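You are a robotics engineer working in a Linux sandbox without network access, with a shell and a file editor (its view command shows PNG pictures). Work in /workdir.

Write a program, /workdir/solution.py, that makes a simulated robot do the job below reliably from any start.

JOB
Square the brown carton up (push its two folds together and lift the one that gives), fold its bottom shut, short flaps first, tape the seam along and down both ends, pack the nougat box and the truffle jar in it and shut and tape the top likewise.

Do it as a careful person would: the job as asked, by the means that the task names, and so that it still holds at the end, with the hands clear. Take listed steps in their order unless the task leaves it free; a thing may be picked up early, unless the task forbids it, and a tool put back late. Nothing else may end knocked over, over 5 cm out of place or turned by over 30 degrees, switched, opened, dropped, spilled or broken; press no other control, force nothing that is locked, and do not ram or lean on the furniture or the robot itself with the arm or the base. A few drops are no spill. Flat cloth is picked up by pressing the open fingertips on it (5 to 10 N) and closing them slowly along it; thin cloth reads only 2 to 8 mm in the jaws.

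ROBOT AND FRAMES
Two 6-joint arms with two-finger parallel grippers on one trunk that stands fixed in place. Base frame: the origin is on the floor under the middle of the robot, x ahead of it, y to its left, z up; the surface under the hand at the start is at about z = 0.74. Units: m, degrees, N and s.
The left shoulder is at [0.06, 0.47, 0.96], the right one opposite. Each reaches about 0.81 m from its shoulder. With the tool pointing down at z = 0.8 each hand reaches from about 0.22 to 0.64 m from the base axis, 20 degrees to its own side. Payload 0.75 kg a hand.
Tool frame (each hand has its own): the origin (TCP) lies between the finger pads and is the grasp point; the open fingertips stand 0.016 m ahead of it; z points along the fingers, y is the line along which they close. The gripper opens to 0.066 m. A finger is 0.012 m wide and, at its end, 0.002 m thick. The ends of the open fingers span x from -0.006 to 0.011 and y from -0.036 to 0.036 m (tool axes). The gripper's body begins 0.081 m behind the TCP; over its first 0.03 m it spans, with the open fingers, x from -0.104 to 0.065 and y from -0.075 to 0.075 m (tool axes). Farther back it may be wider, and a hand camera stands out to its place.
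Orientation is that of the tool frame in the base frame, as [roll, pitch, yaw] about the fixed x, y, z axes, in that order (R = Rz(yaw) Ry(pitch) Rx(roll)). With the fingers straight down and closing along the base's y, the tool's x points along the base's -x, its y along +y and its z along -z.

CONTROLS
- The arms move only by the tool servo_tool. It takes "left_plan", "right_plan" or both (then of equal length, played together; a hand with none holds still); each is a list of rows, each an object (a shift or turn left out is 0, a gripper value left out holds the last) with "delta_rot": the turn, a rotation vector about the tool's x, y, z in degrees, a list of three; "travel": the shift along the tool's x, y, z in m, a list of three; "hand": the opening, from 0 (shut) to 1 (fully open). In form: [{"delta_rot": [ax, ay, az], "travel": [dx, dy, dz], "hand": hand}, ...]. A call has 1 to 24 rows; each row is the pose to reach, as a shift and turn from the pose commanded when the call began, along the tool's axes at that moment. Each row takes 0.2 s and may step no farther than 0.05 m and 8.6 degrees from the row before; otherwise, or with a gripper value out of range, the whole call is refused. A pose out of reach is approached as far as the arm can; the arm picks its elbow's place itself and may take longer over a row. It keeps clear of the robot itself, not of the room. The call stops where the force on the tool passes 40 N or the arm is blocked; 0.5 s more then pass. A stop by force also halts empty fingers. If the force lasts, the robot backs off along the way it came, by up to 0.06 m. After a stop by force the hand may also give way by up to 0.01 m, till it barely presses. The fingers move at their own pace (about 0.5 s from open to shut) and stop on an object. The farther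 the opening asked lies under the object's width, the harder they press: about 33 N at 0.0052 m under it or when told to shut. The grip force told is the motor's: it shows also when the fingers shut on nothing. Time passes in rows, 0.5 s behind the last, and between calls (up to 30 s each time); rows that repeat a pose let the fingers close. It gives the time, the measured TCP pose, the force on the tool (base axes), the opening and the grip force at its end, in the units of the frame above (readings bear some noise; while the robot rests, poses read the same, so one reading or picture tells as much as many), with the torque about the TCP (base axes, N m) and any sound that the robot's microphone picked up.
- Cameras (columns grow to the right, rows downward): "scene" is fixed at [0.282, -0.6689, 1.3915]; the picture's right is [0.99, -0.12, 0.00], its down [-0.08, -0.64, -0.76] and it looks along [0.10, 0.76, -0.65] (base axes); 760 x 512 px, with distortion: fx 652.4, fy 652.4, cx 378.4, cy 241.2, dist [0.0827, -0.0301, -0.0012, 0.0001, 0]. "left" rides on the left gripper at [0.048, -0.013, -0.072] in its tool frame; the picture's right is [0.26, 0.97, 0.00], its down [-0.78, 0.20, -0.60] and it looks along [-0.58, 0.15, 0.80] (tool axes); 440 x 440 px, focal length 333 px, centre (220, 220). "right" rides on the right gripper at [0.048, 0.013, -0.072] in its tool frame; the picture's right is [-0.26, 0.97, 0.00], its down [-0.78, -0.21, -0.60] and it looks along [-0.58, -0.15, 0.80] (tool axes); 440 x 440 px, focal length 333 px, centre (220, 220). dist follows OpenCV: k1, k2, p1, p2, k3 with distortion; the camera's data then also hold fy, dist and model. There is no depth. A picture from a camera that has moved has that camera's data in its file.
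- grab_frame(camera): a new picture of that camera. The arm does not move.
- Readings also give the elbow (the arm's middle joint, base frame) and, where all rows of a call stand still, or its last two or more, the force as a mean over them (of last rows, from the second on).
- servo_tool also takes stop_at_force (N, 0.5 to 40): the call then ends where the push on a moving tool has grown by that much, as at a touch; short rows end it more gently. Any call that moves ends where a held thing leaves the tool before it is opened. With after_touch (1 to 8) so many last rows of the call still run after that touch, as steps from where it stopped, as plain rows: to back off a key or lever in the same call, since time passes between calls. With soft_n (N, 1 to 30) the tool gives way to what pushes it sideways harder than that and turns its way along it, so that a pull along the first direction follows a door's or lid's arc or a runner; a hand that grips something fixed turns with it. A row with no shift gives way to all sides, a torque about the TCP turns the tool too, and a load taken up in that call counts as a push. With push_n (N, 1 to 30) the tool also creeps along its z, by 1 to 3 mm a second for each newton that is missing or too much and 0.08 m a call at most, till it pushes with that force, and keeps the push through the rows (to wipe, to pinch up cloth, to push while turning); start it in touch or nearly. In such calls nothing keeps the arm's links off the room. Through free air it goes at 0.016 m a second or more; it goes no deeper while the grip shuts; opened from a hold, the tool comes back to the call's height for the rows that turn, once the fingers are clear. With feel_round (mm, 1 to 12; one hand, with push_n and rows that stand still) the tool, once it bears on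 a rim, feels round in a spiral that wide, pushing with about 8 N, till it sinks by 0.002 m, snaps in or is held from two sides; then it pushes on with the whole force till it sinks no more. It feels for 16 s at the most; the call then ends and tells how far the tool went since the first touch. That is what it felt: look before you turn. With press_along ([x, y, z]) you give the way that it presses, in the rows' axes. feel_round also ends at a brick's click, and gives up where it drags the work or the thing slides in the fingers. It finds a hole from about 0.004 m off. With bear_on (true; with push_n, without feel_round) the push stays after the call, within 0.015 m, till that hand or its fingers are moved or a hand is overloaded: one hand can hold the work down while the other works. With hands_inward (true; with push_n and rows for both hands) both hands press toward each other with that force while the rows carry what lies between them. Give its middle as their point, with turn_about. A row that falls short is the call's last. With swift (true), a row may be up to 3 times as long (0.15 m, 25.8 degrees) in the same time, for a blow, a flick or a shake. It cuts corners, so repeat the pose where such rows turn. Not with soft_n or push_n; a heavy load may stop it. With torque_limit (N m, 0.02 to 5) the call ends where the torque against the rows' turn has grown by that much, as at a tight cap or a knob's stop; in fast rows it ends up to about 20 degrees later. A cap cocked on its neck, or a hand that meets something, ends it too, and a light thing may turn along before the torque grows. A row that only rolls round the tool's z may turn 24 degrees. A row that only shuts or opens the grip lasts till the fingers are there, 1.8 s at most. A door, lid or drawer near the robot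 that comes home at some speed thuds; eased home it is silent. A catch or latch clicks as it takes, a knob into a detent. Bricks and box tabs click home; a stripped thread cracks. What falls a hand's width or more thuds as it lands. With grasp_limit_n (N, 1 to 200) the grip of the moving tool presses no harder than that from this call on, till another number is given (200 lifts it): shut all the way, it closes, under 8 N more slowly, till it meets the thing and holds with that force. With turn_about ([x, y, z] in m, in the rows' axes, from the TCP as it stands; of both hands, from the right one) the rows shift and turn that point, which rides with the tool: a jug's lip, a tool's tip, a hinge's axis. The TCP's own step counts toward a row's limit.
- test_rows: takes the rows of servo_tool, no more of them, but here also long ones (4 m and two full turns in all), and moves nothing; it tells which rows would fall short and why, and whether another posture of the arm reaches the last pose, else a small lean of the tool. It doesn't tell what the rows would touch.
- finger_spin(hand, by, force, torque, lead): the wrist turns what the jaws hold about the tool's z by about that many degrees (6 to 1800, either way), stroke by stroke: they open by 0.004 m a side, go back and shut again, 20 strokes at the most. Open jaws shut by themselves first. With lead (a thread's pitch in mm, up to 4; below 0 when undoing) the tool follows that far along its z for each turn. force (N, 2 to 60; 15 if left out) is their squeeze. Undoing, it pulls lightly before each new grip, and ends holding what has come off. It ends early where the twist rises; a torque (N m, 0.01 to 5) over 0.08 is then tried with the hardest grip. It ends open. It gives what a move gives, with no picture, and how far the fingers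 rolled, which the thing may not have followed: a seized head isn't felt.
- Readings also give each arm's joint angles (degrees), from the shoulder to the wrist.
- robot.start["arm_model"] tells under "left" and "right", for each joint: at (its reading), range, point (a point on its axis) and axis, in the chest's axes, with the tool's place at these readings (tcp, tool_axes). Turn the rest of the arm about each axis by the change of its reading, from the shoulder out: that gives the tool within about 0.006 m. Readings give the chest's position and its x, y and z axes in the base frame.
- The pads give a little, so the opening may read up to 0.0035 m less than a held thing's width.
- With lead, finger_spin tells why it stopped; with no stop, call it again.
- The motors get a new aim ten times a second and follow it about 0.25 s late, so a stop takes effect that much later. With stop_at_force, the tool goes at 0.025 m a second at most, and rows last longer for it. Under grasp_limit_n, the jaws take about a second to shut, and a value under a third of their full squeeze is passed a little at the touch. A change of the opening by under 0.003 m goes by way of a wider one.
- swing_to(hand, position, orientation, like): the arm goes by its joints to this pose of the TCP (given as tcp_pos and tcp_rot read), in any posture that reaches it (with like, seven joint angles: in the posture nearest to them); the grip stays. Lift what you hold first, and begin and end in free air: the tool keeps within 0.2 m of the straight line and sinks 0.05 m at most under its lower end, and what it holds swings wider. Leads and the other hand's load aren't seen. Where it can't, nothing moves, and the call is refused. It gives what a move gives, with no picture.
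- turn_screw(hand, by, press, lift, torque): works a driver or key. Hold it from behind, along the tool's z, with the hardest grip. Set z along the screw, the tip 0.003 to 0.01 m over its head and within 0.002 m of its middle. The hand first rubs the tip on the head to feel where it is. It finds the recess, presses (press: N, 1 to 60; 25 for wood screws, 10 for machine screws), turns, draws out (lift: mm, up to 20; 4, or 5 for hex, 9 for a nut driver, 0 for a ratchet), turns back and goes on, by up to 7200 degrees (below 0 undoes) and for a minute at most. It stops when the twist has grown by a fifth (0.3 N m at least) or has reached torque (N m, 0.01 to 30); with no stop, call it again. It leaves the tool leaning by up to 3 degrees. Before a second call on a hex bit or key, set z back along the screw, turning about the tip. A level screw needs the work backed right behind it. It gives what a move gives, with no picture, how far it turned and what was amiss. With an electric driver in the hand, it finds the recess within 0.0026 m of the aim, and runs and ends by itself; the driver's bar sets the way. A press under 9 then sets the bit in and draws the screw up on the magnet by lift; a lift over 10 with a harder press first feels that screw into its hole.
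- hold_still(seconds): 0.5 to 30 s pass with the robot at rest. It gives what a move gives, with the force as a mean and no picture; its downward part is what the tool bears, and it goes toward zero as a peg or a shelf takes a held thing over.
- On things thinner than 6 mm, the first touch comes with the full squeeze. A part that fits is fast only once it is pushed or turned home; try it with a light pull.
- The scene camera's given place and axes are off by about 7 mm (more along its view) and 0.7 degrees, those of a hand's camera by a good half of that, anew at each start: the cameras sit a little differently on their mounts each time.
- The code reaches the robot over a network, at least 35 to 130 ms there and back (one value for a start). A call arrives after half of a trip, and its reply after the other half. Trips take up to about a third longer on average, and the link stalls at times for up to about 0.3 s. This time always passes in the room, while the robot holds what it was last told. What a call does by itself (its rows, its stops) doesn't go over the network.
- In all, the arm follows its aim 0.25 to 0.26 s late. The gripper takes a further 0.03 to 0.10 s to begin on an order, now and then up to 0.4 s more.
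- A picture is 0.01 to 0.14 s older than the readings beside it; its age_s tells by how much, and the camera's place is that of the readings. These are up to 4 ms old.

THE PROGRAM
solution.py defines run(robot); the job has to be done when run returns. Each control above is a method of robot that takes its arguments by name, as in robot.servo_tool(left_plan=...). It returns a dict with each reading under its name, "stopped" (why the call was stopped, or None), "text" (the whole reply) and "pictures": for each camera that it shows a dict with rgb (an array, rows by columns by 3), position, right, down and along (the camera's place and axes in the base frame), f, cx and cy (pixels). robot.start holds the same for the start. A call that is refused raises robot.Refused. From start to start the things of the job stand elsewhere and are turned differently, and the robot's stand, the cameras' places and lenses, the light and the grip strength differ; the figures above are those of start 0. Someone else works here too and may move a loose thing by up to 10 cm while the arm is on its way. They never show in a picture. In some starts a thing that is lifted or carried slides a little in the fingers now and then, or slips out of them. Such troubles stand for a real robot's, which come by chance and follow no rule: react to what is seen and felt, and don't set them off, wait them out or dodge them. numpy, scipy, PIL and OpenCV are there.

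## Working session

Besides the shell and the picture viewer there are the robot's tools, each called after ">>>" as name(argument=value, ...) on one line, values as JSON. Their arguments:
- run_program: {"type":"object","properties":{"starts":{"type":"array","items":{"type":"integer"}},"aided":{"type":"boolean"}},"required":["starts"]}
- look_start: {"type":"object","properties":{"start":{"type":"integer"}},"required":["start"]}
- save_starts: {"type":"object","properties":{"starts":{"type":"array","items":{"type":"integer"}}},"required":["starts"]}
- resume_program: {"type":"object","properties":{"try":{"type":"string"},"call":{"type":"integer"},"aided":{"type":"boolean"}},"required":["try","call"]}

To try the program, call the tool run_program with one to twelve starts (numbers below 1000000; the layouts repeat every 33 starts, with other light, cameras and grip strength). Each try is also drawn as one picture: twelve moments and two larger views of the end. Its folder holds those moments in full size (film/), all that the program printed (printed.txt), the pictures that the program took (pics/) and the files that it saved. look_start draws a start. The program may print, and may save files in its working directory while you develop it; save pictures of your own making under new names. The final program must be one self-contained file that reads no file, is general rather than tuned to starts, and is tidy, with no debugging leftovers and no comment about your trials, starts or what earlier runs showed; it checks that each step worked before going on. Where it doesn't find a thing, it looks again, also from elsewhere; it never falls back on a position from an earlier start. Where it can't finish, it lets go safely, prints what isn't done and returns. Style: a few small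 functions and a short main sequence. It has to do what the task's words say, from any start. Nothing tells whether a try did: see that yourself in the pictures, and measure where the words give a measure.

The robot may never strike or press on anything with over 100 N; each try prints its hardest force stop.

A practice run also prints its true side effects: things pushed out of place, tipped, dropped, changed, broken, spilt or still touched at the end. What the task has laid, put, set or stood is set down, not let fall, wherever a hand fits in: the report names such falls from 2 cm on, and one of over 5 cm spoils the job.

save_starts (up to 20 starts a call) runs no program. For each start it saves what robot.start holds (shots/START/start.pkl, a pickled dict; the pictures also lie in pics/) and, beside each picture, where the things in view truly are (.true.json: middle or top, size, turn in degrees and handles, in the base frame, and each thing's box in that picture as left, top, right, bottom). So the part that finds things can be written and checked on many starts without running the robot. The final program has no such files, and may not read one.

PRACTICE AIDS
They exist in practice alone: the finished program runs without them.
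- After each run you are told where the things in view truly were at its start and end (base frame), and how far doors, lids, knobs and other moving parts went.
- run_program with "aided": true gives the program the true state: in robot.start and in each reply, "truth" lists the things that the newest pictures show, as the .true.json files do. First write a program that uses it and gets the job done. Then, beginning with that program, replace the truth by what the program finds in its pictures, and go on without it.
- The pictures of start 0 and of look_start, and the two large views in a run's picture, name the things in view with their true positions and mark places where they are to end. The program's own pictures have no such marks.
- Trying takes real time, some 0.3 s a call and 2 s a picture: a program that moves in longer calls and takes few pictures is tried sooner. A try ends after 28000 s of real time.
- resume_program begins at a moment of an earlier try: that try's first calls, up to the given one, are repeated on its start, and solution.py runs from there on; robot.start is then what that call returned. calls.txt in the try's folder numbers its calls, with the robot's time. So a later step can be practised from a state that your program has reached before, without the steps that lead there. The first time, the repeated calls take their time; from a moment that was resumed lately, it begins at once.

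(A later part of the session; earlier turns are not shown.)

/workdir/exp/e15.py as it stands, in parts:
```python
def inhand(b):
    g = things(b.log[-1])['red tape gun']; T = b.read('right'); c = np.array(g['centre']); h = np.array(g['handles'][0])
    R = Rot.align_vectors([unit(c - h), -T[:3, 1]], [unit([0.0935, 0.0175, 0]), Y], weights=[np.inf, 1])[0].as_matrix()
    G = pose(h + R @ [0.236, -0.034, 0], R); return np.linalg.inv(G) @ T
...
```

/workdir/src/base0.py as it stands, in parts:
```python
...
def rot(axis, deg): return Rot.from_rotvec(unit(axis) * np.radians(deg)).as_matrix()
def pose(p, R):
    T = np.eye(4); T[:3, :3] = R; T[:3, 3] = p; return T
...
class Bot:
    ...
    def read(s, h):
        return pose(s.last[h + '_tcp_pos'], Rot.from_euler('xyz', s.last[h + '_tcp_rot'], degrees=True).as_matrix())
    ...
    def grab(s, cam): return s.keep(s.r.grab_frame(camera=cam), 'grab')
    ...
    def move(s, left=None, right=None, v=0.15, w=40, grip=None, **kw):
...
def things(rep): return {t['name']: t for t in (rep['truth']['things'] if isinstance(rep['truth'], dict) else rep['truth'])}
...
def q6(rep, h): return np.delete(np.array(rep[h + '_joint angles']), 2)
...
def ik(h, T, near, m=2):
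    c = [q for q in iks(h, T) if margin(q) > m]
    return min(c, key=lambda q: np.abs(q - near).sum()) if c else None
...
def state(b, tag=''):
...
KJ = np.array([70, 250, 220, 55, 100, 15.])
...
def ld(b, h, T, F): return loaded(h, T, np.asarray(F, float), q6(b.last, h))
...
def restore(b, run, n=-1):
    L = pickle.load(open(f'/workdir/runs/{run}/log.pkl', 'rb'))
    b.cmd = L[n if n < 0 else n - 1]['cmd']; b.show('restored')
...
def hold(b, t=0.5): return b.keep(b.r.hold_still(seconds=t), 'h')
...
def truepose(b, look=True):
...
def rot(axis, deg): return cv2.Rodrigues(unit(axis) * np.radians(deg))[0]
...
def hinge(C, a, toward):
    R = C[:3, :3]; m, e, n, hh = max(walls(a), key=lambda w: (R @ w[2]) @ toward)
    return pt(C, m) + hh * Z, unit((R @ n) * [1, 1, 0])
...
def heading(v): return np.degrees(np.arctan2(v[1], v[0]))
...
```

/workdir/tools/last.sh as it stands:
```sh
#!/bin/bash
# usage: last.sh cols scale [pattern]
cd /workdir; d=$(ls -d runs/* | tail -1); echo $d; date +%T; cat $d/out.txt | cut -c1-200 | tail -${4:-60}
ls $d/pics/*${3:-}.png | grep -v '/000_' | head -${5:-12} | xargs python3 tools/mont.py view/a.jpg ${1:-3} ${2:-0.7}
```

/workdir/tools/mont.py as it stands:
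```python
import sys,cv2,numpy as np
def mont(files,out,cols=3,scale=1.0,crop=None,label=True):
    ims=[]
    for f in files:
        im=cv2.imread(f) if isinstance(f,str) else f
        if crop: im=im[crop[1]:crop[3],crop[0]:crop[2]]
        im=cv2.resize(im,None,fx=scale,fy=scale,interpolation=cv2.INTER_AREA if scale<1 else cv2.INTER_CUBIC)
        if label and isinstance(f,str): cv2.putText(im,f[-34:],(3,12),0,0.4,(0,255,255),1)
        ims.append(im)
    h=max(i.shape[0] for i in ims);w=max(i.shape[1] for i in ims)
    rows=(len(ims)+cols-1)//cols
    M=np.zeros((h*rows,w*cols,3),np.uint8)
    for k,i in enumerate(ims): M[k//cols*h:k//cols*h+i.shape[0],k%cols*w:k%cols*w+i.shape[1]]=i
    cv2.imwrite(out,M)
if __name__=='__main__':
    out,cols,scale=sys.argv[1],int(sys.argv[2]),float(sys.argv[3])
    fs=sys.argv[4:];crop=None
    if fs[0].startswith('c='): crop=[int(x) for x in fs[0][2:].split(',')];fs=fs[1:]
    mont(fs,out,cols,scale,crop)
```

>>> resume_program(try="runs/031_start26", call=210, aided=true)

```text
start 26: the program ran to its end; ended at 343 s after 36 calls; force stops 0; side effects: order back bottom is still touched; order front bottom is still touched; order gun is still touched; picture: runs/035_start26/film.png
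truly, at the start (base frame, m): brown carton middle [0.455, 0.02, 0.742], turned -90.0 degrees; nougat box middle [0.508, 0.251, 0.757], turned -147.0 degrees; brown carton inside top [0.41, 0.02, 0.813], turned -90.0 degrees; truffle jar middle [0.363, -0.264, 0.776], turned -54.0 degrees; brown carton back bottom flap middle [0.369, -0.12, 0.751], turned to 0.0 degrees (shut 90.0, open 0.0); brown carton left bottom flap middle [0.373, 0.05, 0.748], turned to 0.0 degrees (shut 90.0, open 0.0); brown carton front bottom flap middle [0.369, 0.02, 0.742], turned to 0.0 degrees (shut 90.0, open 0.0); brown carton left wall middle [0.455, 0.05, 0.748], turned to 2.0 degrees (shut 90.0, open 0.0); brown carton back wall middle [0.455, -0.12, 0.751], turned to 178.0 degrees (shut 90.0, open 0.0); brown carton right wall middle [0.455, -0.15, 0.744], turned to 2.0 degrees (shut 90.0, open 0.0); brown carton left top flap middle [0.537, 0.05, 0.748], turned to 0.0 degrees (shut 90.0, open 0.0); brown carton back top flap middle [0.541, -0.12, 0.751], turned to 0.0 degrees (shut 90.0, open 0.0); brown carton right top flap middle [0.537, -0.15, 0.744], turned to -0.0 degrees (shut 90.0, open 0.0); brown carton front top flap middle [0.541, 0.02, 0.742], turned to 0.0 degrees (shut 90.0, open 0.0); red tape gun middle [0.489, -0.416, 0.769], turned 10.0 degrees
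truly, at the end (base frame, m): brown carton middle [0.405, 0.091, 0.861], turned 147.0 degrees; nougat box middle [0.451, 0.496, 0.757], turned -178.0 degrees; brown carton inside top [0.366, 0.031, 0.906], turned 147.0 degrees; brown carton right bottom flap middle [0.31, 0.067, 0.908], turned to 90.0 degrees (shut 90.0, open 0.0); brown carton right wall middle [0.28, 0.087, 0.861], turned to 89.7 degrees (shut 90.0, open 0.0); brown carton front bottom flap middle [0.385, 0.061, 0.912], turned to 90.3 degrees (shut 90.0, open 0.0); brown carton back bottom flap middle [0.345, 0.001, 0.912], turned to 90.3 degrees (shut 90.0, open 0.0); red tape gun middle [0.506, -0.065, 1.013], turned -47.0 degrees; brown carton back wall middle [0.326, -0.029, 0.861], turned to 90.3 degrees (shut 90.0, open 0.0); brown carton left bottom flap middle [0.421, -0.005, 0.908], turned to 90.0 degrees (shut 90.0, open 0.0); brown carton back top flap middle [0.326, -0.029, 0.775], turned to 0.7 degrees (shut 90.0, open 0.0); brown carton left wall middle [0.45, -0.025, 0.861], turned to 89.7 degrees (shut 90.0, open 0.0); brown carton left top flap middle [0.45, -0.025, 0.779], turned to 0.0 degrees (shut 90.0, open 0.0); leaflet middle [0.824, -0.05, 0.873], turned -90.0 degrees
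truly, parts that move: brown carton back bottom flap turns from 90 (shut) to 0 (open) degrees: 0 at the start, 0 to 90.3 on the way, 90.3 at the end; brown carton left bottom flap turns from 90 (shut) to 0 (open) degrees: 0 at the start, 0 to 90 on the way, 90 at the end; brown carton front bottom flap turns from 90 (shut) to 0 (open) degrees: 0 at the start, 0 to 90.3 on the way, 90.3 at the end; brown carton left wall turns from 90 (shut) to 0 (open) degrees: 2 at the start, 2 to 89.7 on the way, 89.7 at the end; brown carton back wall turns from 90 (shut) to 0 (open) degrees: 178 at the start, 90.3 to 178 on the way, 90.3 at the end; brown carton right wall turns from 90 (shut) to 0 (open) degrees: 2 at the start, 2 to 89.7 on the way, 89.7 at the end; brown carton left top flap turns from 90 (shut) to 0 (open) degrees: 0 at the start, 0 to 0 on the way, 0 at the end; brown carton back top flap turns from 90 (shut) to 0 (open) degrees: 0 at the start, 0 to 2.2 on the way, 0.7 at the end
```

```bash
cd /workdir && tools/last.sh 4 0.6
```

```text
runs/035_start26
12:48:55
#0 restored l p [0.3716 0.0185 0.924 ] dp [13.7 -0.8 20.7] dr [-3.3 -1.9  1.6] F [6.9, -3.2, 11.6] gap 0.0
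#0 restored r p [ 0.4494 -0.431   0.8126] dp [-0.8  9.1  4.6] dr [ 0.3 -0.5  1.1] F [1.6, -0.9, 0.5] gap 0.046
#2 t=302  Bb=44 Bf=52 Bl=87 a=89.5 ([0.403, 0.089, 0.861], 148.0, 90) 
[[   6.   23.  124.  -11.   19. -157.]
 [   6.   23.  124.  169.  -19.   23.]]
#17 gripped gun [0.494, -0.429, 0.769] -5.0 0 inhand h [-41.   1. -13.] dir [-168.4  164.6] gap 0.0219 F [-1.9, 0.0, -0.2] M [-0.08, -0.28, 0.12] 
#20 lifted gun [0.484, -0.423, 0.895] -7.0 38 inhand h [-17.   0. -35.] dir [-163.5  129. ] gap 0.0216 F [1.4, 0.8, -10.1] M [-0.08, 0.12, 0.02] 
[[ 0.629  0.001  0.777 -0.198]
 [ 0.001 -1.     0.001  0.034]
 [ 0.777  0.    -0.629 -0.008]
 [ 0.     0.     0.     1.   ]]
[[  61.   -8.   98.  -32.   53.    3.]
 [  61.   -8.   98.  148.  -53. -177.]]
#23  gun [0.442, -0.167, 1.013] -59.0 88 inhand h [-18.  -0. -33.] dir [-164.3  130.2] gap 0.0216 F [-8.8, -4.3, -7.1] M [0.07, -0.08, -0.01] 
[[ 0.646  0.005  0.764 -0.199]
 [ 0.003 -1.     0.004  0.034]
 [ 0.764 -0.    -0.646 -0.007]
 [ 0.     0.     0.     1.   ]]
#36  gun [0.506, -0.065, 1.013] -47.0 89 inhand h [-19.  -0. -34.] dir [-163.9  130.4] gap 0.0216 F [-10.4, -10.6, -9.3] M [0.22, -0.01, 0.03] 
#36 t=343  Bb=90 Bf=90 Bl=90 Br=90 a=89.7 ([0.405, 0.091, 0.861], 147.0, 90) 
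#36  l p [0.2996 0.0677 0.9292] dp [ 2.8 -9.2 24.5] dr [-2.1 -2.9 -1. ] F [-0.5, 3.1, 15.9] gap 0.0345
#36  r p [ 0.4918 -0.0457  1.0663] dp [-8.6  3.4 -7.9] dr [-0.7  1.1  0.2] F [-10.4, -10.6, -9.3] gap 0.0216
```

View /workdir/view/a.jpg

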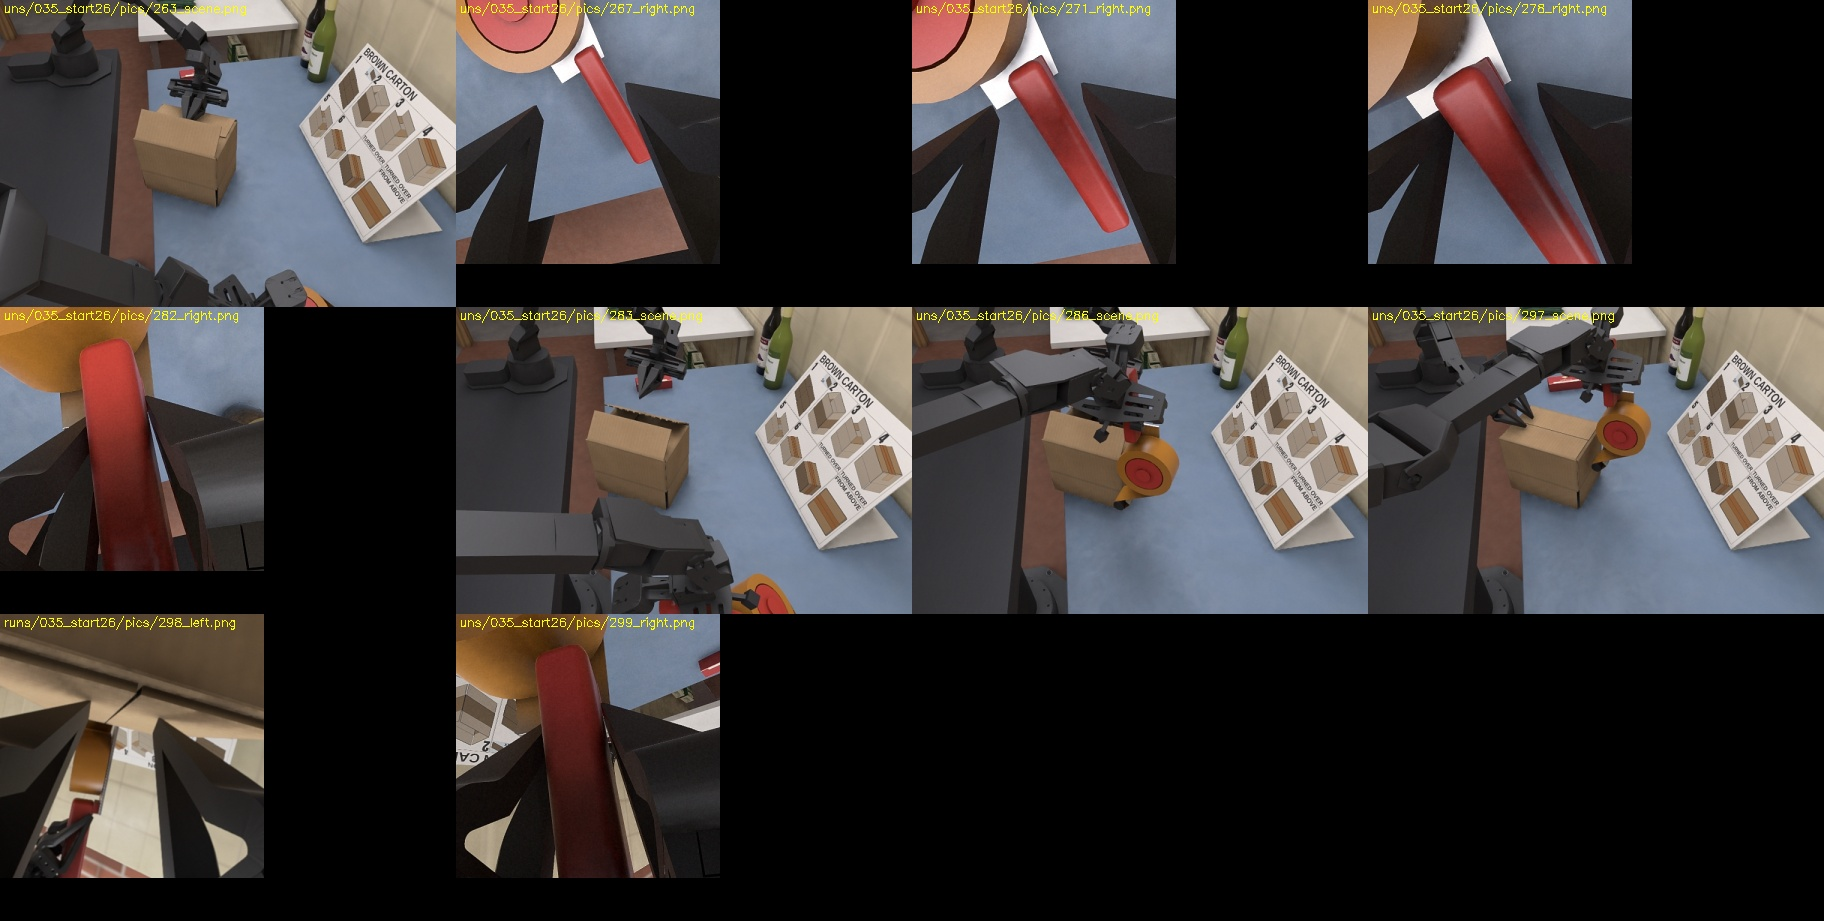

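```bash
cd /workdir && sed -n 1,4p exp/e15.py > exp/lib1.py && cat >> exp/lib1.py <<'E'
def gs(b, c, s, tag=''):
    if 'red tape gun' not in things(b.log[-1]): print(tag, 'unseen'); return
    H = inhand(b); G = b.read('right') @ np.linalg.inv(H); n = np.cross(Z, -s); v = G[:3, 3] - c; C, a = truepose(b, False)
    print(f'#{b.n}', tag, 'roller', np.round([1000 * v @ k for k in (-s, n, Z)]), 'th %.0f yaw %.0f beta %.0f a %.0f' % (np.degrees(np.arctan2(-G[2, 0], G[:3, 0] @ -s)), np.degrees(np.arcsin(G[:3, 0] @ n)), np.degrees(np.arcsin(H[0, 2])), H[0, 3] * 1000), 'gap', b.last['right_finger_gap'], 'F', np.round([np.array(b.last['right_contact_force']) @ k for k in (-s, n, Z)]), 'box', np.round([1000 * (C[:3, 3] - c) @ k for k in (-s, n, Z)]), '%.0f' % heading(C[:3, 0]), b.last.get('sound', ''))
E
cat > exp/e16.py <<'E'
def main(b):
    restore(b, '035_start26'); b.grab('scene'); hold(b); H = inhand(b)
    C, a = truepose(b); c = C[:3, 3] + .052 * Z; n = hinge(C, a, Y)[1]; s = np.cross(Z, n); B = rot(Z, heading(-s))
    gun = lambda x, z, th, F=(0, 0): ld(b, 'right', pose(c - s * x + z * Z, B @ rot(Y, th) @ rot(X, 90)) @ H, -s * F[0] + Z * (F[1] + 3))
    for x, z, th, F, pic in ((.125, -.045, 88, (0, 0), 0), (.115, -.045, 88, (0, 0), 0), (.108, -.045, 88, (-2, 0), 0), (.10, -.045, 88, (-4, 0), 1), (.10, -.025, 88, (-4, 2), 1), (.10, -.005, 88, (-4, 2), 1), (.10, .008, 85, (-3, 0), 1), (.08, .012, 78, (-3, -5), 1), (.05, .012, 70, (-3, -8), 1), (.01, .012, 70, (-3, -8), 1)):
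        b.move(right=gun(x, z, th, F), v=.03); gs(b, c, s, f'{x} {z} {th} {F}')
        if pic: b.grab('scene')
    b.grab('left'); state(b); print(b.log[-2]['truth']); print(b.last['text'])
E
cat >> src/base0.py <<'E'
_init = Bot.__init__
def _init2(s, robot):
    if 'left_tcp_pos' not in robot.start: robot.start = robot.hold_still(seconds=.5)
    _init(s, robot)
Bot.__init__ = _init2
E
cat src/base0.py exp/lib1.py exp/e16.py > solution.py; tail -4 runs/035_start26/calls.txt
```

```text
243 342.7 s servo_tool
244 342.8 s grab_frame
245 342.9 s grab_frame
246 343.0 s grab_frame
```

>>> resume_program(try="runs/035_start26", call=243, aided=true)

```text
start 26: the program ran to its end; ended at 361 s after 20 calls; force stops 0; side effects: order back bottom is still touched; order front bottom is still touched; order gun is still touched; picture: runs/036_start26/film.png
truly, at the start (base frame, m): brown carton middle [0.455, 0.02, 0.742], turned -90.0 degrees; nougat box middle [0.508, 0.251, 0.757], turned -147.0 degrees; brown carton inside top [0.41, 0.02, 0.813], turned -90.0 degrees; truffle jar middle [0.363, -0.264, 0.776], turned -54.0 degrees; brown carton back bottom flap middle [0.369, -0.12, 0.751], turned to 0.0 degrees (shut 90.0, open 0.0); brown carton left bottom flap middle [0.373, 0.05, 0.748], turned to 0.0 degrees (shut 90.0, open 0.0); brown carton front bottom flap middle [0.369, 0.02, 0.742], turned to 0.0 degrees (shut 90.0, open 0.0); brown carton left wall middle [0.455, 0.05, 0.748], turned to 2.0 degrees (shut 90.0, open 0.0); brown carton back wall middle [0.455, -0.12, 0.751], turned to 178.0 degrees (shut 90.0, open 0.0); brown carton right wall middle [0.455, -0.15, 0.744], turned to 2.0 degrees (shut 90.0, open 0.0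); brown carton left top flap middle [0.537, 0.05, 0.748], turned to 0.0 degrees (shut 90.0, open 0.0); brown carton back top flap middle [0.541, -0.12, 0.751], turned to 0.0 degrees (shut 90.0, open 0.0); brown carton right top flap middle [0.537, -0.15, 0.744], turned to -0.0 degrees (shut 90.0, open 0.0); brown carton front top flap middle [0.541, 0.02, 0.742], turned to 0.0 degrees (shut 90.0, open 0.0); red tape gun middle [0.489, -0.416, 0.769], turned 10.0 degrees
truly, at the end (base frame, m): brown carton middle [0.374, 0.087, 0.861], turned 130.0 degrees; nougat box middle [0.451, 0.496, 0.757], turned -178.0 degrees; brown carton inside top [0.318, 0.042, 0.906], turned 130.0 degrees; brown carton front bottom flap middle [0.346, 0.065, 0.912], turned to 90.4 degrees (shut 90.0, open 0.0); brown carton back bottom flap middle [0.29, 0.019, 0.912], turned to 90.4 degrees (shut 90.0, open 0.0); red tape gun middle [0.353, 0.028, 1.071], turned -59.0 degrees; brown carton left bottom flap middle [0.36, -0.009, 0.908], turned to 90.8 degrees (shut 90.0, open 0.0); brown carton back wall middle [0.263, -0.004, 0.861], turned to 90.3 degrees (shut 90.0, open 0.0); brown carton left wall middle [0.383, -0.037, 0.861], turned to 89.7 degrees (shut 90.0, open 0.0); brown carton back top flap middle [0.263, -0.003, 0.775], turned to 1.5 degrees (shut 90.0, open 0.0); brown carton left top flap middle [0.383, -0.037, 0.779], turned to 0.0 degrees (shut 90.0, open 0.0)
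truly, parts that move: brown carton back bottom flap turns from 90 (shut) to 0 (open) degrees: 0 at the start, 0 to 90.4 on the way, 90.4 at the end; brown carton left bottom flap turns from 90 (shut) to 0 (open) degrees: 0 at the start, 0 to 90.8 on the way, 90.8 at the end; brown carton front bottom flap turns from 90 (shut) to 0 (open) degrees: 0 at the start, 0 to 90.4 on the way, 90.4 at the end; brown carton left wall turns from 90 (shut) to 0 (open) degrees: 2 at the start, 2 to 89.7 on the way, 89.7 at the end; brown carton back wall turns from 90 (shut) to 0 (open) degrees: 178 at the start, 90.3 to 178 on the way, 90.3 at the end; brown carton right wall turns from 90 (shut) to 0 (open) degrees: 2 at the start, 2 to 2 on the way, 2 at the end; brown carton left top flap turns from 90 (shut) to 0 (open) degrees: 0 at the start, 0 to 0 on the way, 0 at the end; brown carton back top flap turns from 90 (shut) to 0 (open) degrees: 0 at the start, 0 to 2.2 on the way, 1.5 at the end
```

```bash
cd /workdir && d=$(ls -d runs/* | tail -1); cut -c1-220 $d/out.txt | head -40; python3 tools/mont.py view/a.jpg 4 1.4 c=200,120,500,370 $d/pics/*scene.png
```

```text
#0 restored l p [0.2996 0.0676 0.9291] dp [ 2.8 -9.3 24.4] dr [-2.1 -2.9 -1. ] F [0.2, 3.0, 15.8] gap 0.0345
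#0 restored r p [ 0.4915 -0.0457  1.0662] dp [-8.9  3.4 -8. ] dr [-0.7  1.1  0.2] F [-9.8, -9.4, -9.6] gap 0.0216
#3 0.125 -0.045 88 (0, 0) roller [116.  -2. -45.] th 88 yaw -1 beta 50 a -199 gap 0.0216 F [ -4. -13.  -8.] box [  0.   0. -52.] 147 
#4 0.115 -0.045 88 (0, 0) roller [115.   1. -45.] th 88 yaw -0 beta 50 a -199 gap 0.0216 F [3. 7. 0.] box [  0.   0. -52.] 147 
#5 0.108 -0.045 88 (-2, 0) roller [114.   1. -48.] th 87 yaw -0 beta 50 a -199 gap 0.0216 F [5. 8. 1.] box [  0.   0. -52.] 147 
#6 0.1 -0.045 88 (-4, 0) roller [114.  -0. -57.] th 83 yaw -1 beta 50 a -200 gap 0.0221 F [ 6. 11. -1.] box [  0.   0. -52.] 147 
#8 0.1 -0.025 88 (-4, 2) roller [115.  -3. -36.] th 83 yaw -1 beta 49 a -199 gap 0.0221 F [  4.  -5. -10.] box [ -0.  -0. -52.] 147 
#10 0.1 -0.005 88 (-4, 2) roller [113.  -3. -11.] th 83 yaw -1 beta 49 a -199 gap 0.0221 F [  4.  -7. -10.] box [ -1.  -0. -51.] 147 
#12 0.1 0.008 85 (-3, 0) roller [115.  -2.  -0.] th 80 yaw -1 beta 49 a -199 gap 0.0221 F [  3. -10.  -9.] box [ -0.  -0. -52.] 147 
#14 0.08 0.012 78 (-3, -5) roller [113.  -4.  -6.] th 70 yaw -2 beta 49 a -200 gap 0.0228 F [ 6. 13.  0.] box [ -2.  -0. -50.] 147 
#16 0.05 0.012 70 (-3, -8) roller [ 99. -11.   1.] th 60 yaw -3 beta 49 a -200 gap 0.023 F [ 9. -8. -7.] box [-10.  -1. -45.] 147 
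#18 0.01 0.012 70 (-3, -8) roller [ 28. -36.  12.] th 59 yaw -10 beta 40 a -200 gap 0.0246 F [  1. -10.  -3.] box [-45. -17. -52.] 130 
#20 t=360  Bb=90 Bf=90 Bl=90 Tb=1 a=89.7 ([0.374, 0.087, 0.861], 130.0, 90) 
[{'name': 'brown carton', 'centre': [0.374, 0.087, 0.861], 'size': [0.2, 0.101, 0.004], 'yaw': 130.0, 'tilt': 90, 'foot_top_z': [0.811, 0.912]}, {'name': 'nougat box', 'centre': [0.451, 0.496, 0.757], 'size': [0.13, 0.05
t: 360.3
left_tcp_pos: [0.2981, 0.0666, 0.9289]
left_tcp_rot: [178.3, 55.4, 145.5]
left_contact_force: [-0.9, 0.1, 15.9]
left_wrist_torque: [0.1, -0.36, 0.03]
left_finger_gap: 0.0345
left_gripper_force: 0.1
left_joint angles: [72.5, 9.8, 0.0, 122.8, -90.9, 32.0, 115.4]
left_elbow: [0.0931, 0.3651, 1.2462]
right_tcp_pos: [0.3314, 0.0621, 1.109]
right_tcp_rot: [-152.9, 34.5, -103.5]
right_contact_force: [-4.5, -9.1, -3.1]
right_wrist_torque: [-0.41, -0.27, -0.03]
right_finger_gap: 0.0246
right_gripper_force: 26.9
right_joint angles: [70.7, 26.6, 0.0, 53.0, -26.1, 66.1, 6.0]
right_elbow: [0.1221, -0.293, 1.202]
right joints allow a turn about the tool's z of: [160.0, -180.0]
chest position: [-0.0001, -0.0, 0.9601]
chest axes: [[1.0, 0.0, 0.0003], [0.0, 1.0, 0.0], [-0.0003, 0.0, 1.0]]
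stops so far: 1, the hardest at 40 N
```

View /workdir/view/a.jpg

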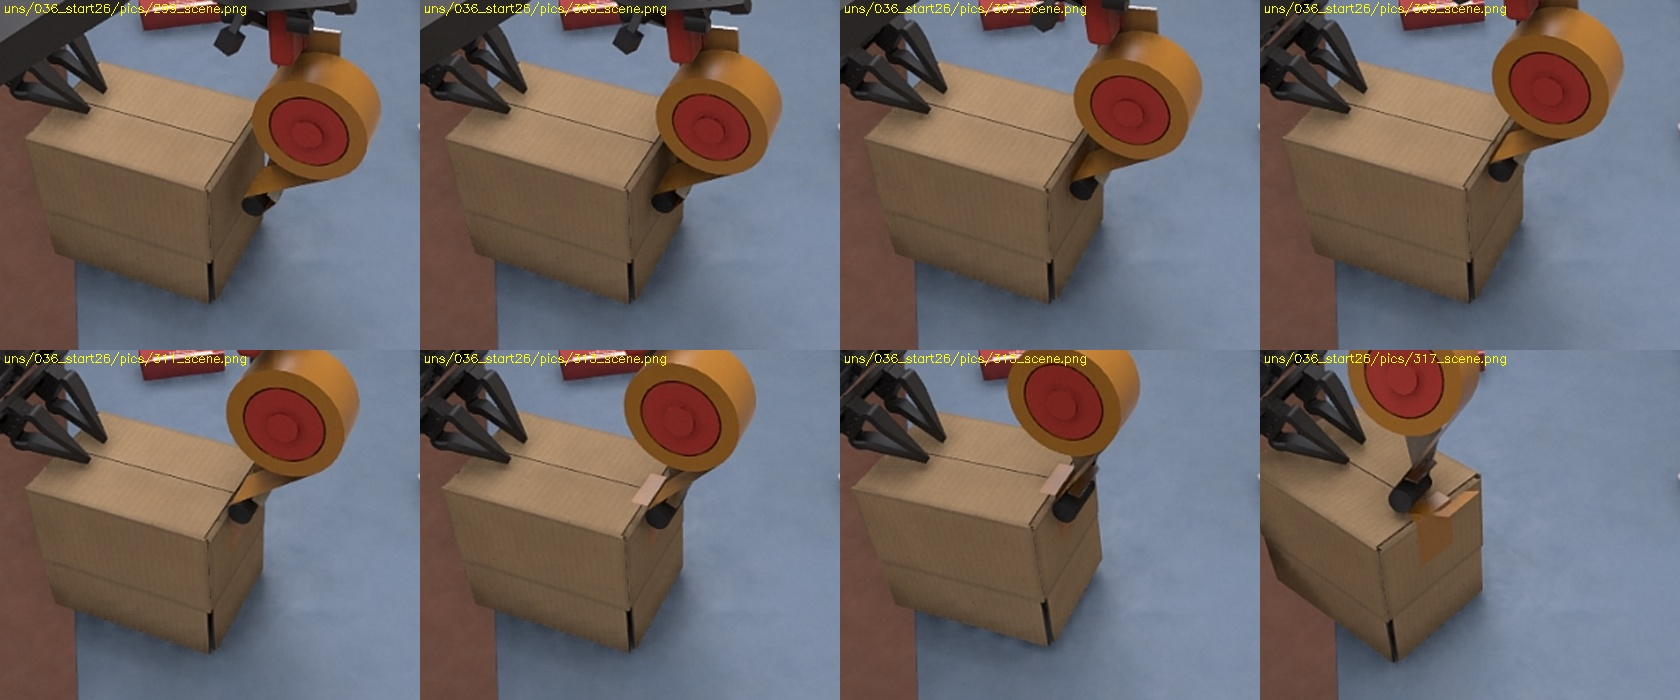

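```bash
cd /workdir && d=$(ls -d runs/* | tail -1); python3 tools/mont.py view/a.jpg 3 3.6 c=280,170,430,310 $d/pics/3{07,09,11,13,15,17}_scene.png; python3 - <<'E'
import pickle
L=pickle.load(open('/workdir/runs/036_start26/log.pkl','rb'))
print([t['name'] for t in L[-2]['truth']]); print([t for t in L[-2]['truth'] if 'tape' in t['name']])
for l in L:
    ex=[x for x in l['text'].split('\n') if not x.startswith(('left_','right_','chest','t:','stops','right joints'))]
    if l['kind']!='grab': print(l['n'],ex)
E
```

```text
['brown carton', 'nougat box', 'brown carton inside', 'brown carton front bottom flap', 'brown carton back bottom flap', 'red tape gun', 'brown carton left bottom flap', 'brown carton back wall', 'brown carton left wall', 'brown carton back top flap', 'brown carton left top flap']
[{'name': 'red tape gun', 'centre': [0.352, 0.029, 1.071], 'size': [0.307, 0.125, 0.058], 'yaw': -57.0, 'tilt': 73, 'foot_top_z': [0.905, 1.238], 'handles': [[0.311, 0.076, 1.143]]}]
2 []
3 []
4 []
5 []
6 []
8 ['heard: rip']
10 []
12 []
14 ['heard: rip']
16 []
18 []
```

View /workdir/view/a.jpg

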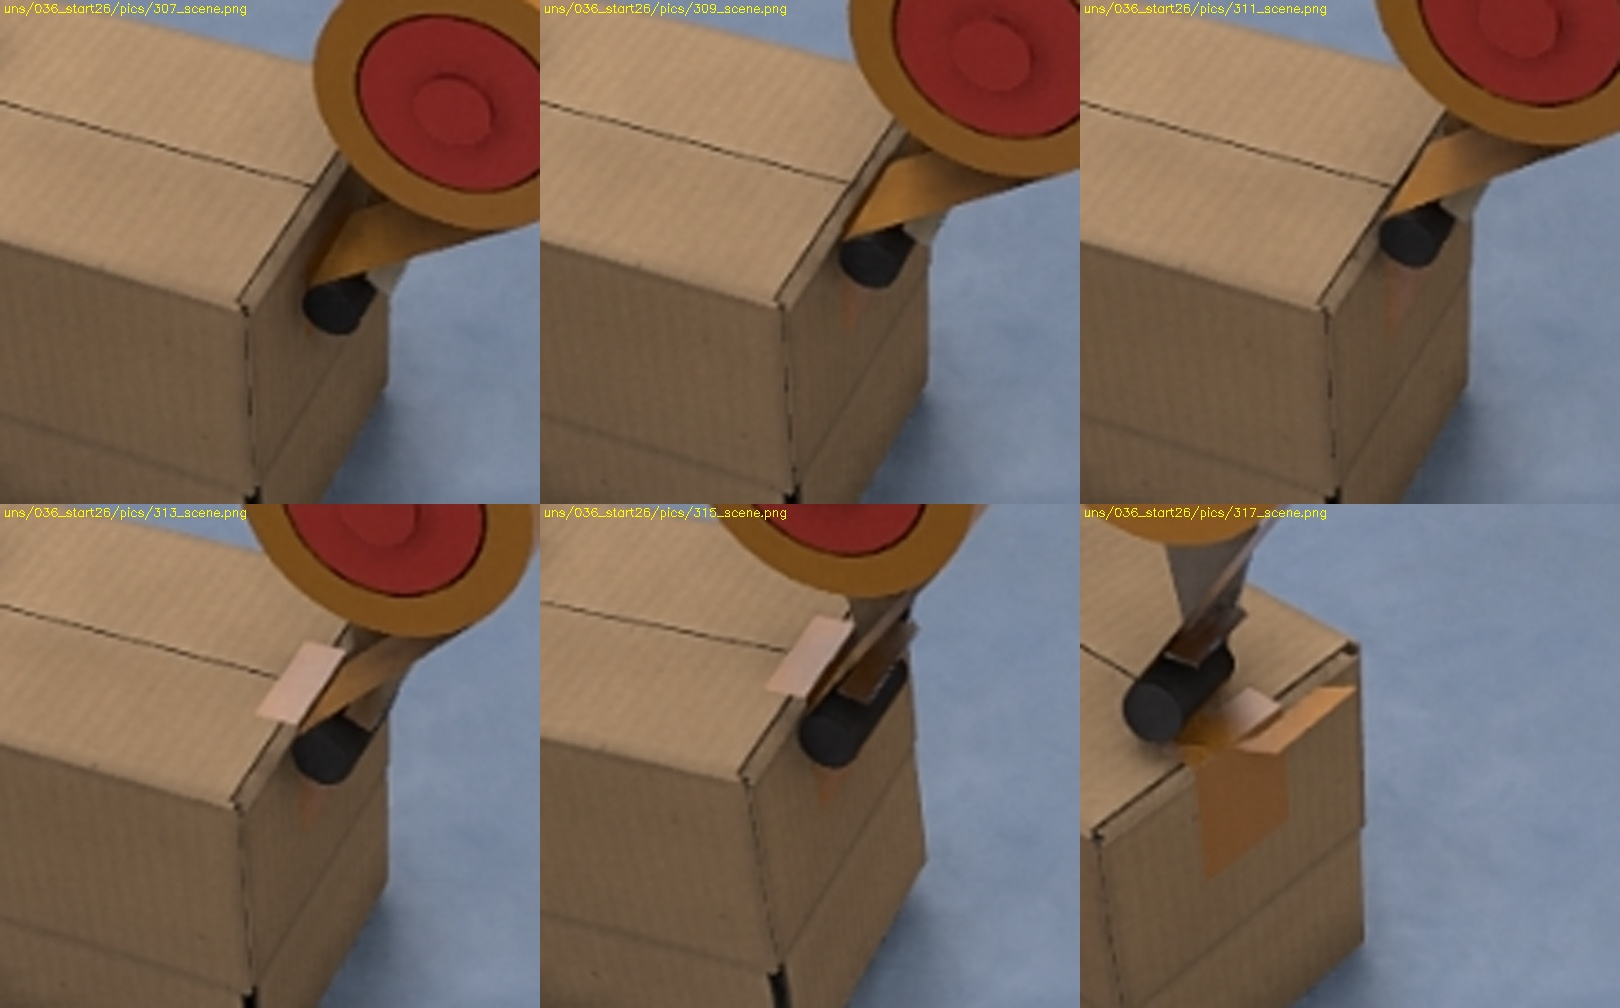

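```bash
cd /workdir && sed -i "s/b.last.get('sound', '')/b.last.get('heard', '')/" src/base0.py exp/lib1.py && python3 - <<'E'
s=open('exp/e16.py').read()
i=s.index("    for x, z"); j=s.index("\n",i)
s=s[:i]+"    for x, z, th, F, pic in ((.12, -.045, 88, (0, 0), 0), (.105, -.045, 88, (-3, 0), 0), (.105, -.005, 88, (-3, 2), 0), (.11, .02, 88, (-1, 3), 1), (.11, .04, 85, (0, 3), 1), (.08, .03, 75, (0, 3), 1), (.06, .012, 70, (0, -5), 1), (.03, .012, 70, (-1, -6), 1), (.0, .012, 70, (-1, -6), 1)):"+s[j:]
s=s.replace("; print(b.log[-2]['truth']); print(b.last['text'])","")
open('exp/e16.py','w').write(s)
E
cat src/base0.py exp/lib1.py exp/e16.py > solution.py
```

```text
(no output)
```

>>> resume_program(try="runs/035_start26", call=243, aided=true)

```text
start 26: the program ran to its end; ended at 362 s after 18 calls; force stops 0; side effects: order back bottom is still touched; order front bottom is still touched; order gun is still touched; picture: runs/037_start26/film.png
truly, at the start (base frame, m): brown carton middle [0.455, 0.02, 0.742], turned -90.0 degrees; nougat box middle [0.508, 0.251, 0.757], turned -147.0 degrees; brown carton inside top [0.41, 0.02, 0.813], turned -90.0 degrees; truffle jar middle [0.363, -0.264, 0.776], turned -54.0 degrees; brown carton back bottom flap middle [0.369, -0.12, 0.751], turned to 0.0 degrees (shut 90.0, open 0.0); brown carton left bottom flap middle [0.373, 0.05, 0.748], turned to 0.0 degrees (shut 90.0, open 0.0); brown carton front bottom flap middle [0.369, 0.02, 0.742], turned to 0.0 degrees (shut 90.0, open 0.0); brown carton left wall middle [0.455, 0.05, 0.748], turned to 2.0 degrees (shut 90.0, open 0.0); brown carton back wall middle [0.455, -0.12, 0.751], turned to 178.0 degrees (shut 90.0, open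 0.0); brown carton right wall middle [0.455, -0.15, 0.744], turned to 2.0 degrees (shut 90.0, open 0.0); brown carton left top flap middle [0.537, 0.05, 0.748], turned to 0.0 degrees (shut 90.0, open 0.0); brown carton back top flap middle [0.541, -0.12, 0.751], turned to 0.0 degrees (shut 90.0, open 0.0); brown carton right top flap middle [0.537, -0.15, 0.744], turned to -0.0 degrees (shut 90.0, open 0.0); brown carton front top flap middle [0.541, 0.02, 0.742], turned to 0.0 degrees (shut 90.0, open 0.0); red tape gun middle [0.489, -0.416, 0.769], turned 10.0 degrees
truly, at the end (base frame, m): brown carton middle [0.405, 0.091, 0.861], turned 147.0 degrees; nougat box middle [0.451, 0.496, 0.757], turned -178.0 degrees; brown carton inside top [0.366, 0.031, 0.906], turned 147.0 degrees; brown carton right bottom flap middle [0.31, 0.067, 0.908], turned to 90.0 degrees (shut 90.0, open 0.0); brown carton right wall middle [0.28, 0.087, 0.861], turned to 89.7 degrees (shut 90.0, open 0.0); brown carton front bottom flap middle [0.385, 0.061, 0.912], turned to 90.4 degrees (shut 90.0, open 0.0); brown carton back bottom flap middle [0.345, 0.001, 0.912], turned to 90.3 degrees (shut 90.0, open 0.0); red tape gun middle [0.361, 0.033, 1.075], turned -33.0 degrees; brown carton back wall middle [0.326, -0.029, 0.861], turned to 90.3 degrees (shut 90.0, open 0.0); brown carton left bottom flap middle [0.421, -0.005, 0.908], turned to 90.0 degrees (shut 90.0, open 0.0); brown carton back top flap middle [0.326, -0.029, 0.775], turned to 0.7 degrees (shut 90.0, open 0.0); brown carton left wall middle [0.45, -0.025, 0.861], turned to 89.7 degrees (shut 90.0, open 0.0); brown carton left top flap middle [0.45, -0.025, 0.779], turned to 0.0 degrees (shut 90.0, open 0.0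)
truly, parts that move: brown carton back bottom flap turns from 90 (shut) to 0 (open) degrees: 0 at the start, 0 to 90.3 on the way, 90.3 at the end; brown carton left bottom flap turns from 90 (shut) to 0 (open) degrees: 0 at the start, 0 to 90 on the way, 90 at the end; brown carton front bottom flap turns from 90 (shut) to 0 (open) degrees: 0 at the start, 0 to 90.4 on the way, 90.4 at the end; brown carton left wall turns from 90 (shut) to 0 (open) degrees: 2 at the start, 2 to 89.7 on the way, 89.7 at the end; brown carton back wall turns from 90 (shut) to 0 (open) degrees: 178 at the start, 90.3 to 178 on the way, 90.3 at the end; brown carton right wall turns from 90 (shut) to 0 (open) degrees: 2 at the start, 2 to 89.7 on the way, 89.7 at the end; brown carton left top flap turns from 90 (shut) to 0 (open) degrees: 0 at the start, 0 to 0 on the way, 0 at the end; brown carton back top flap turns from 90 (shut) to 0 (open) degrees: 0 at the start, 0 to 0.7 on the way, 0.7 at the end
```

```bash
cd /workdir && d=$(ls -d runs/* | tail -1); cut -c1-220 $d/out.txt | head -40; python3 tools/mont.py view/a.jpg 3 2.6 c=230,140,430,310 $(ls $d/pics/*scene.png | tail -6)
```

```text
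#0 restored l p [0.2996 0.0676 0.9291] dp [ 2.8 -9.3 24.4] dr [-2.1 -2.9 -1. ] F [0.2, 3.0, 15.8] gap 0.0345
#0 restored r p [ 0.4915 -0.0457  1.0662] dp [-8.9  3.4 -8. ] dr [-0.7  1.1  0.2] F [-9.8, -9.4, -9.6] gap 0.0216
#3 0.12 -0.045 88 (0, 0) roller [114.  -1. -44.] th 88 yaw -0 beta 50 a -199 gap 0.0216 F [ 1.  2. -1.] box [  0.   0. -52.] 147 
#4 0.105 -0.045 88 (-3, 0) roller [114.  -3. -56.] th 85 yaw -1 beta 49 a -199 gap 0.0219 F [ 7. 14. -1.] box [  0.   0. -52.] 147 
#5 0.105 -0.005 88 (-3, 2) roller [113.  -1.  -5.] th 85 yaw -0 beta 50 a -199 gap 0.0219 F [  1. -14. -11.] box [ -0.  -0. -52.] 147 
#6 0.11 0.02 88 (-1, 3) roller [97.  3. 24.] th 87 yaw 1 beta 50 a -199 gap 0.0216 F [ -4. -16. -12.] box [  0.   0. -52.] 147 rip
#8 0.11 0.04 85 (0, 3) roller [104.   1.  45.] th 85 yaw 0 beta 49 a -200 gap 0.0216 F [ -3. -18. -14.] box [  0.   0. -52.] 147 
#10 0.08 0.03 75 (0, 3) roller [74.  5. 21.] th 74 yaw -0 beta 50 a -199 gap 0.0216 F [ 1. 15. -1.] box [  0.   0. -52.] 147 
#12 0.06 0.012 70 (0, -5) roller [64.  1. 10.] th 68 yaw -0 beta 50 a -199 gap 0.0216 F [-0. 13. 12.] box [  0.   0. -52.] 147 rip
#14 0.03 0.012 70 (-1, -6) roller [31. -2. 10.] th 68 yaw -0 beta 50 a -199 gap 0.0216 F [  4. -13.  -3.] box [  0.   0. -52.] 147 rip
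#16 0.0 0.012 70 (-1, -6) roller [ 1. -2. 10.] th 68 yaw -0 beta 50 a -199 gap 0.0216 F [  5. -13.  -3.] box [  0.   0. -52.] 147 rip
#18 t=362  Bb=90 Bf=90 Bl=90 Br=90 a=89.7 ([0.405, 0.091, 0.861], 147.0, 90) rip
```

View /workdir/view/a.jpg

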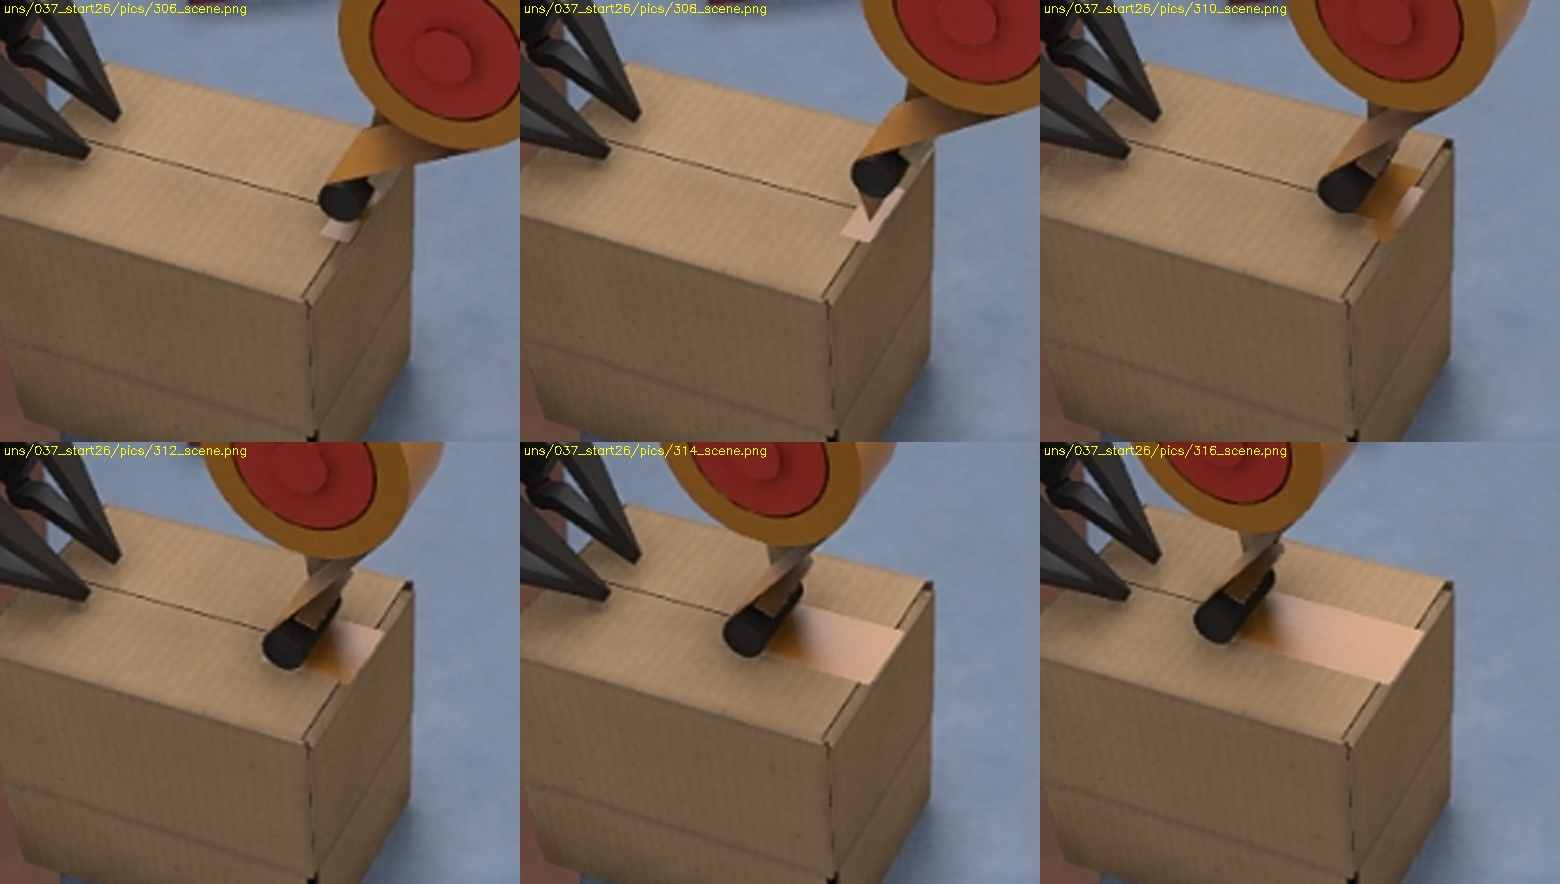

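```bash
cd /workdir && python3 - <<'E'
exec(open('/workdir/src/base0.py').read())
np.set_printoptions(precision=2,suppress=True,linewidth=200)
for r in ('036','037'):
    L=pickle.load(open(f'/workdir/runs/{r}_start26/log.pkl','rb'))
    n=rot(Z,-33)@Y
    for l in L:
        if l['kind']!='grab':
            q=q6(l,'right'); qc=ik('right',l['cmd']['right'],q)
            print(l['n'],'Mn %.2f'%(np.array(l['right_wrist_torque'])@n),'dq',q-qc,'tau',np.radians(q-qc)*KJ,l.get('heard',''),l['right_finger_gap'])
E
```

```text
2 Mn 0.11 dq [ 0.88 -0.02  0.91 -0.49  0.24  0.92] tau [ 1.08 -0.07  3.49 -0.47  0.42  0.24]  0.0216
3 Mn 0.07 dq [ 0.96  0.42 -0.12 -0.87  1.28  0.83] tau [ 1.17  1.82 -0.48 -0.83  2.23  0.22]  0.0216
4 Mn 0.05 dq [ 0.3   1.12 -0.89 -0.7   1.03  0.28] tau [ 0.37  4.89 -3.43 -0.67  1.8   0.07]  0.0216
5 Mn -0.49 dq [-0.78  1.52 -1.23 -1.29  1.02 -0.49] tau [-0.96  6.64 -4.73 -1.24  1.79 -0.13]  0.0216
6 Mn -0.77 dq [-1.5   1.85 -0.71 -1.67  0.55 -1.62] tau [-1.83  8.05 -2.71 -1.6   0.96 -0.43]  0.0221
8 Mn -0.64 dq [-1.3   1.81 -0.16 -1.76  0.93 -2.09] tau [-1.58  7.92 -0.6  -1.69  1.62 -0.55] rip 0.0221
10 Mn -0.73 dq [-1.2   1.11  0.23 -1.75  0.68 -1.93] tau [-1.46  4.85  0.89 -1.68  1.19 -0.51]  0.0221
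12 Mn -0.52 dq [-0.89  1.06  0.29 -1.14  0.41 -1.9 ] tau [-1.09  4.62  1.12 -1.09  0.72 -0.5 ]  0.0221
14 Mn -0.71 dq [-1.53  2.12 -0.94 -1.51  0.69 -2.52] tau [-1.87  9.25 -3.62 -1.45  1.2  -0.66] rip 0.0228
16 Mn -0.99 dq [-2.53  1.32 -1.02 -1.92  1.28 -4.24] tau [-3.1   5.77 -3.91 -1.84  2.24 -1.11]  0.023
18 Mn -0.45 dq [ 0.57  0.95 -1.29 -1.22  1.32 -1.76] tau [ 0.7   4.15 -4.94 -1.17  2.3  -0.46]  0.0246
2 Mn 0.11 dq [ 0.88 -0.02  0.91 -0.49  0.24  0.92] tau [ 1.08 -0.07  3.49 -0.47  0.42  0.24]  0.0216
3 Mn -0.01 dq [ 0.77  0.73 -0.53 -0.92  1.07  1.04] tau [ 0.94  3.2  -2.04 -0.88  1.86  0.27]  0.0216
4 Mn -0.52 dq [-1.03  1.59 -0.2  -1.76  0.35 -1.34] tau [-1.26  6.94 -0.78 -1.69  0.61 -0.35]  0.0219
5 Mn -0.52 dq [-0.83  0.82  0.1  -1.69  0.66 -1.32] tau [-1.02  3.58  0.37 -1.62  1.15 -0.34]  0.0219
6 Mn 0.05 dq [ 1.03  0.82 -0.27 -0.38  0.97  0.91] tau [ 1.25  3.6  -1.05 -0.37  1.7   0.24] rip 0.0216
8 Mn 0.16 dq [ 0.75  0.99 -0.61 -0.25  1.13  0.89] tau [ 0.92  4.34 -2.35 -0.24  1.97  0.23]  0.0216
10 Mn 0.24 dq [ 0.97  2.61 -1.11  0.09  1.16  0.76] tau [ 1.19 11.37 -4.25  0.09  2.02  0.2 ]  0.0216
12 Mn -0.25 dq [ 0.63  0.73 -1.36 -0.87  0.49 -1.08] tau [ 0.77  3.17 -5.21 -0.83  0.86 -0.28] rip 0.0216
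14 Mn -0.24 dq [ 0.42  0.23 -0.98 -0.86  0.49 -1.11] tau [ 0.51  1.   -3.75 -0.83  0.85 -0.29] rip 0.0216
16 Mn -0.23 dq [ 0.46  0.33 -1.1  -0.88  0.62 -1.04] tau [ 0.57  1.44 -4.21 -0.84  1.08 -0.27] rip 0.0216
```

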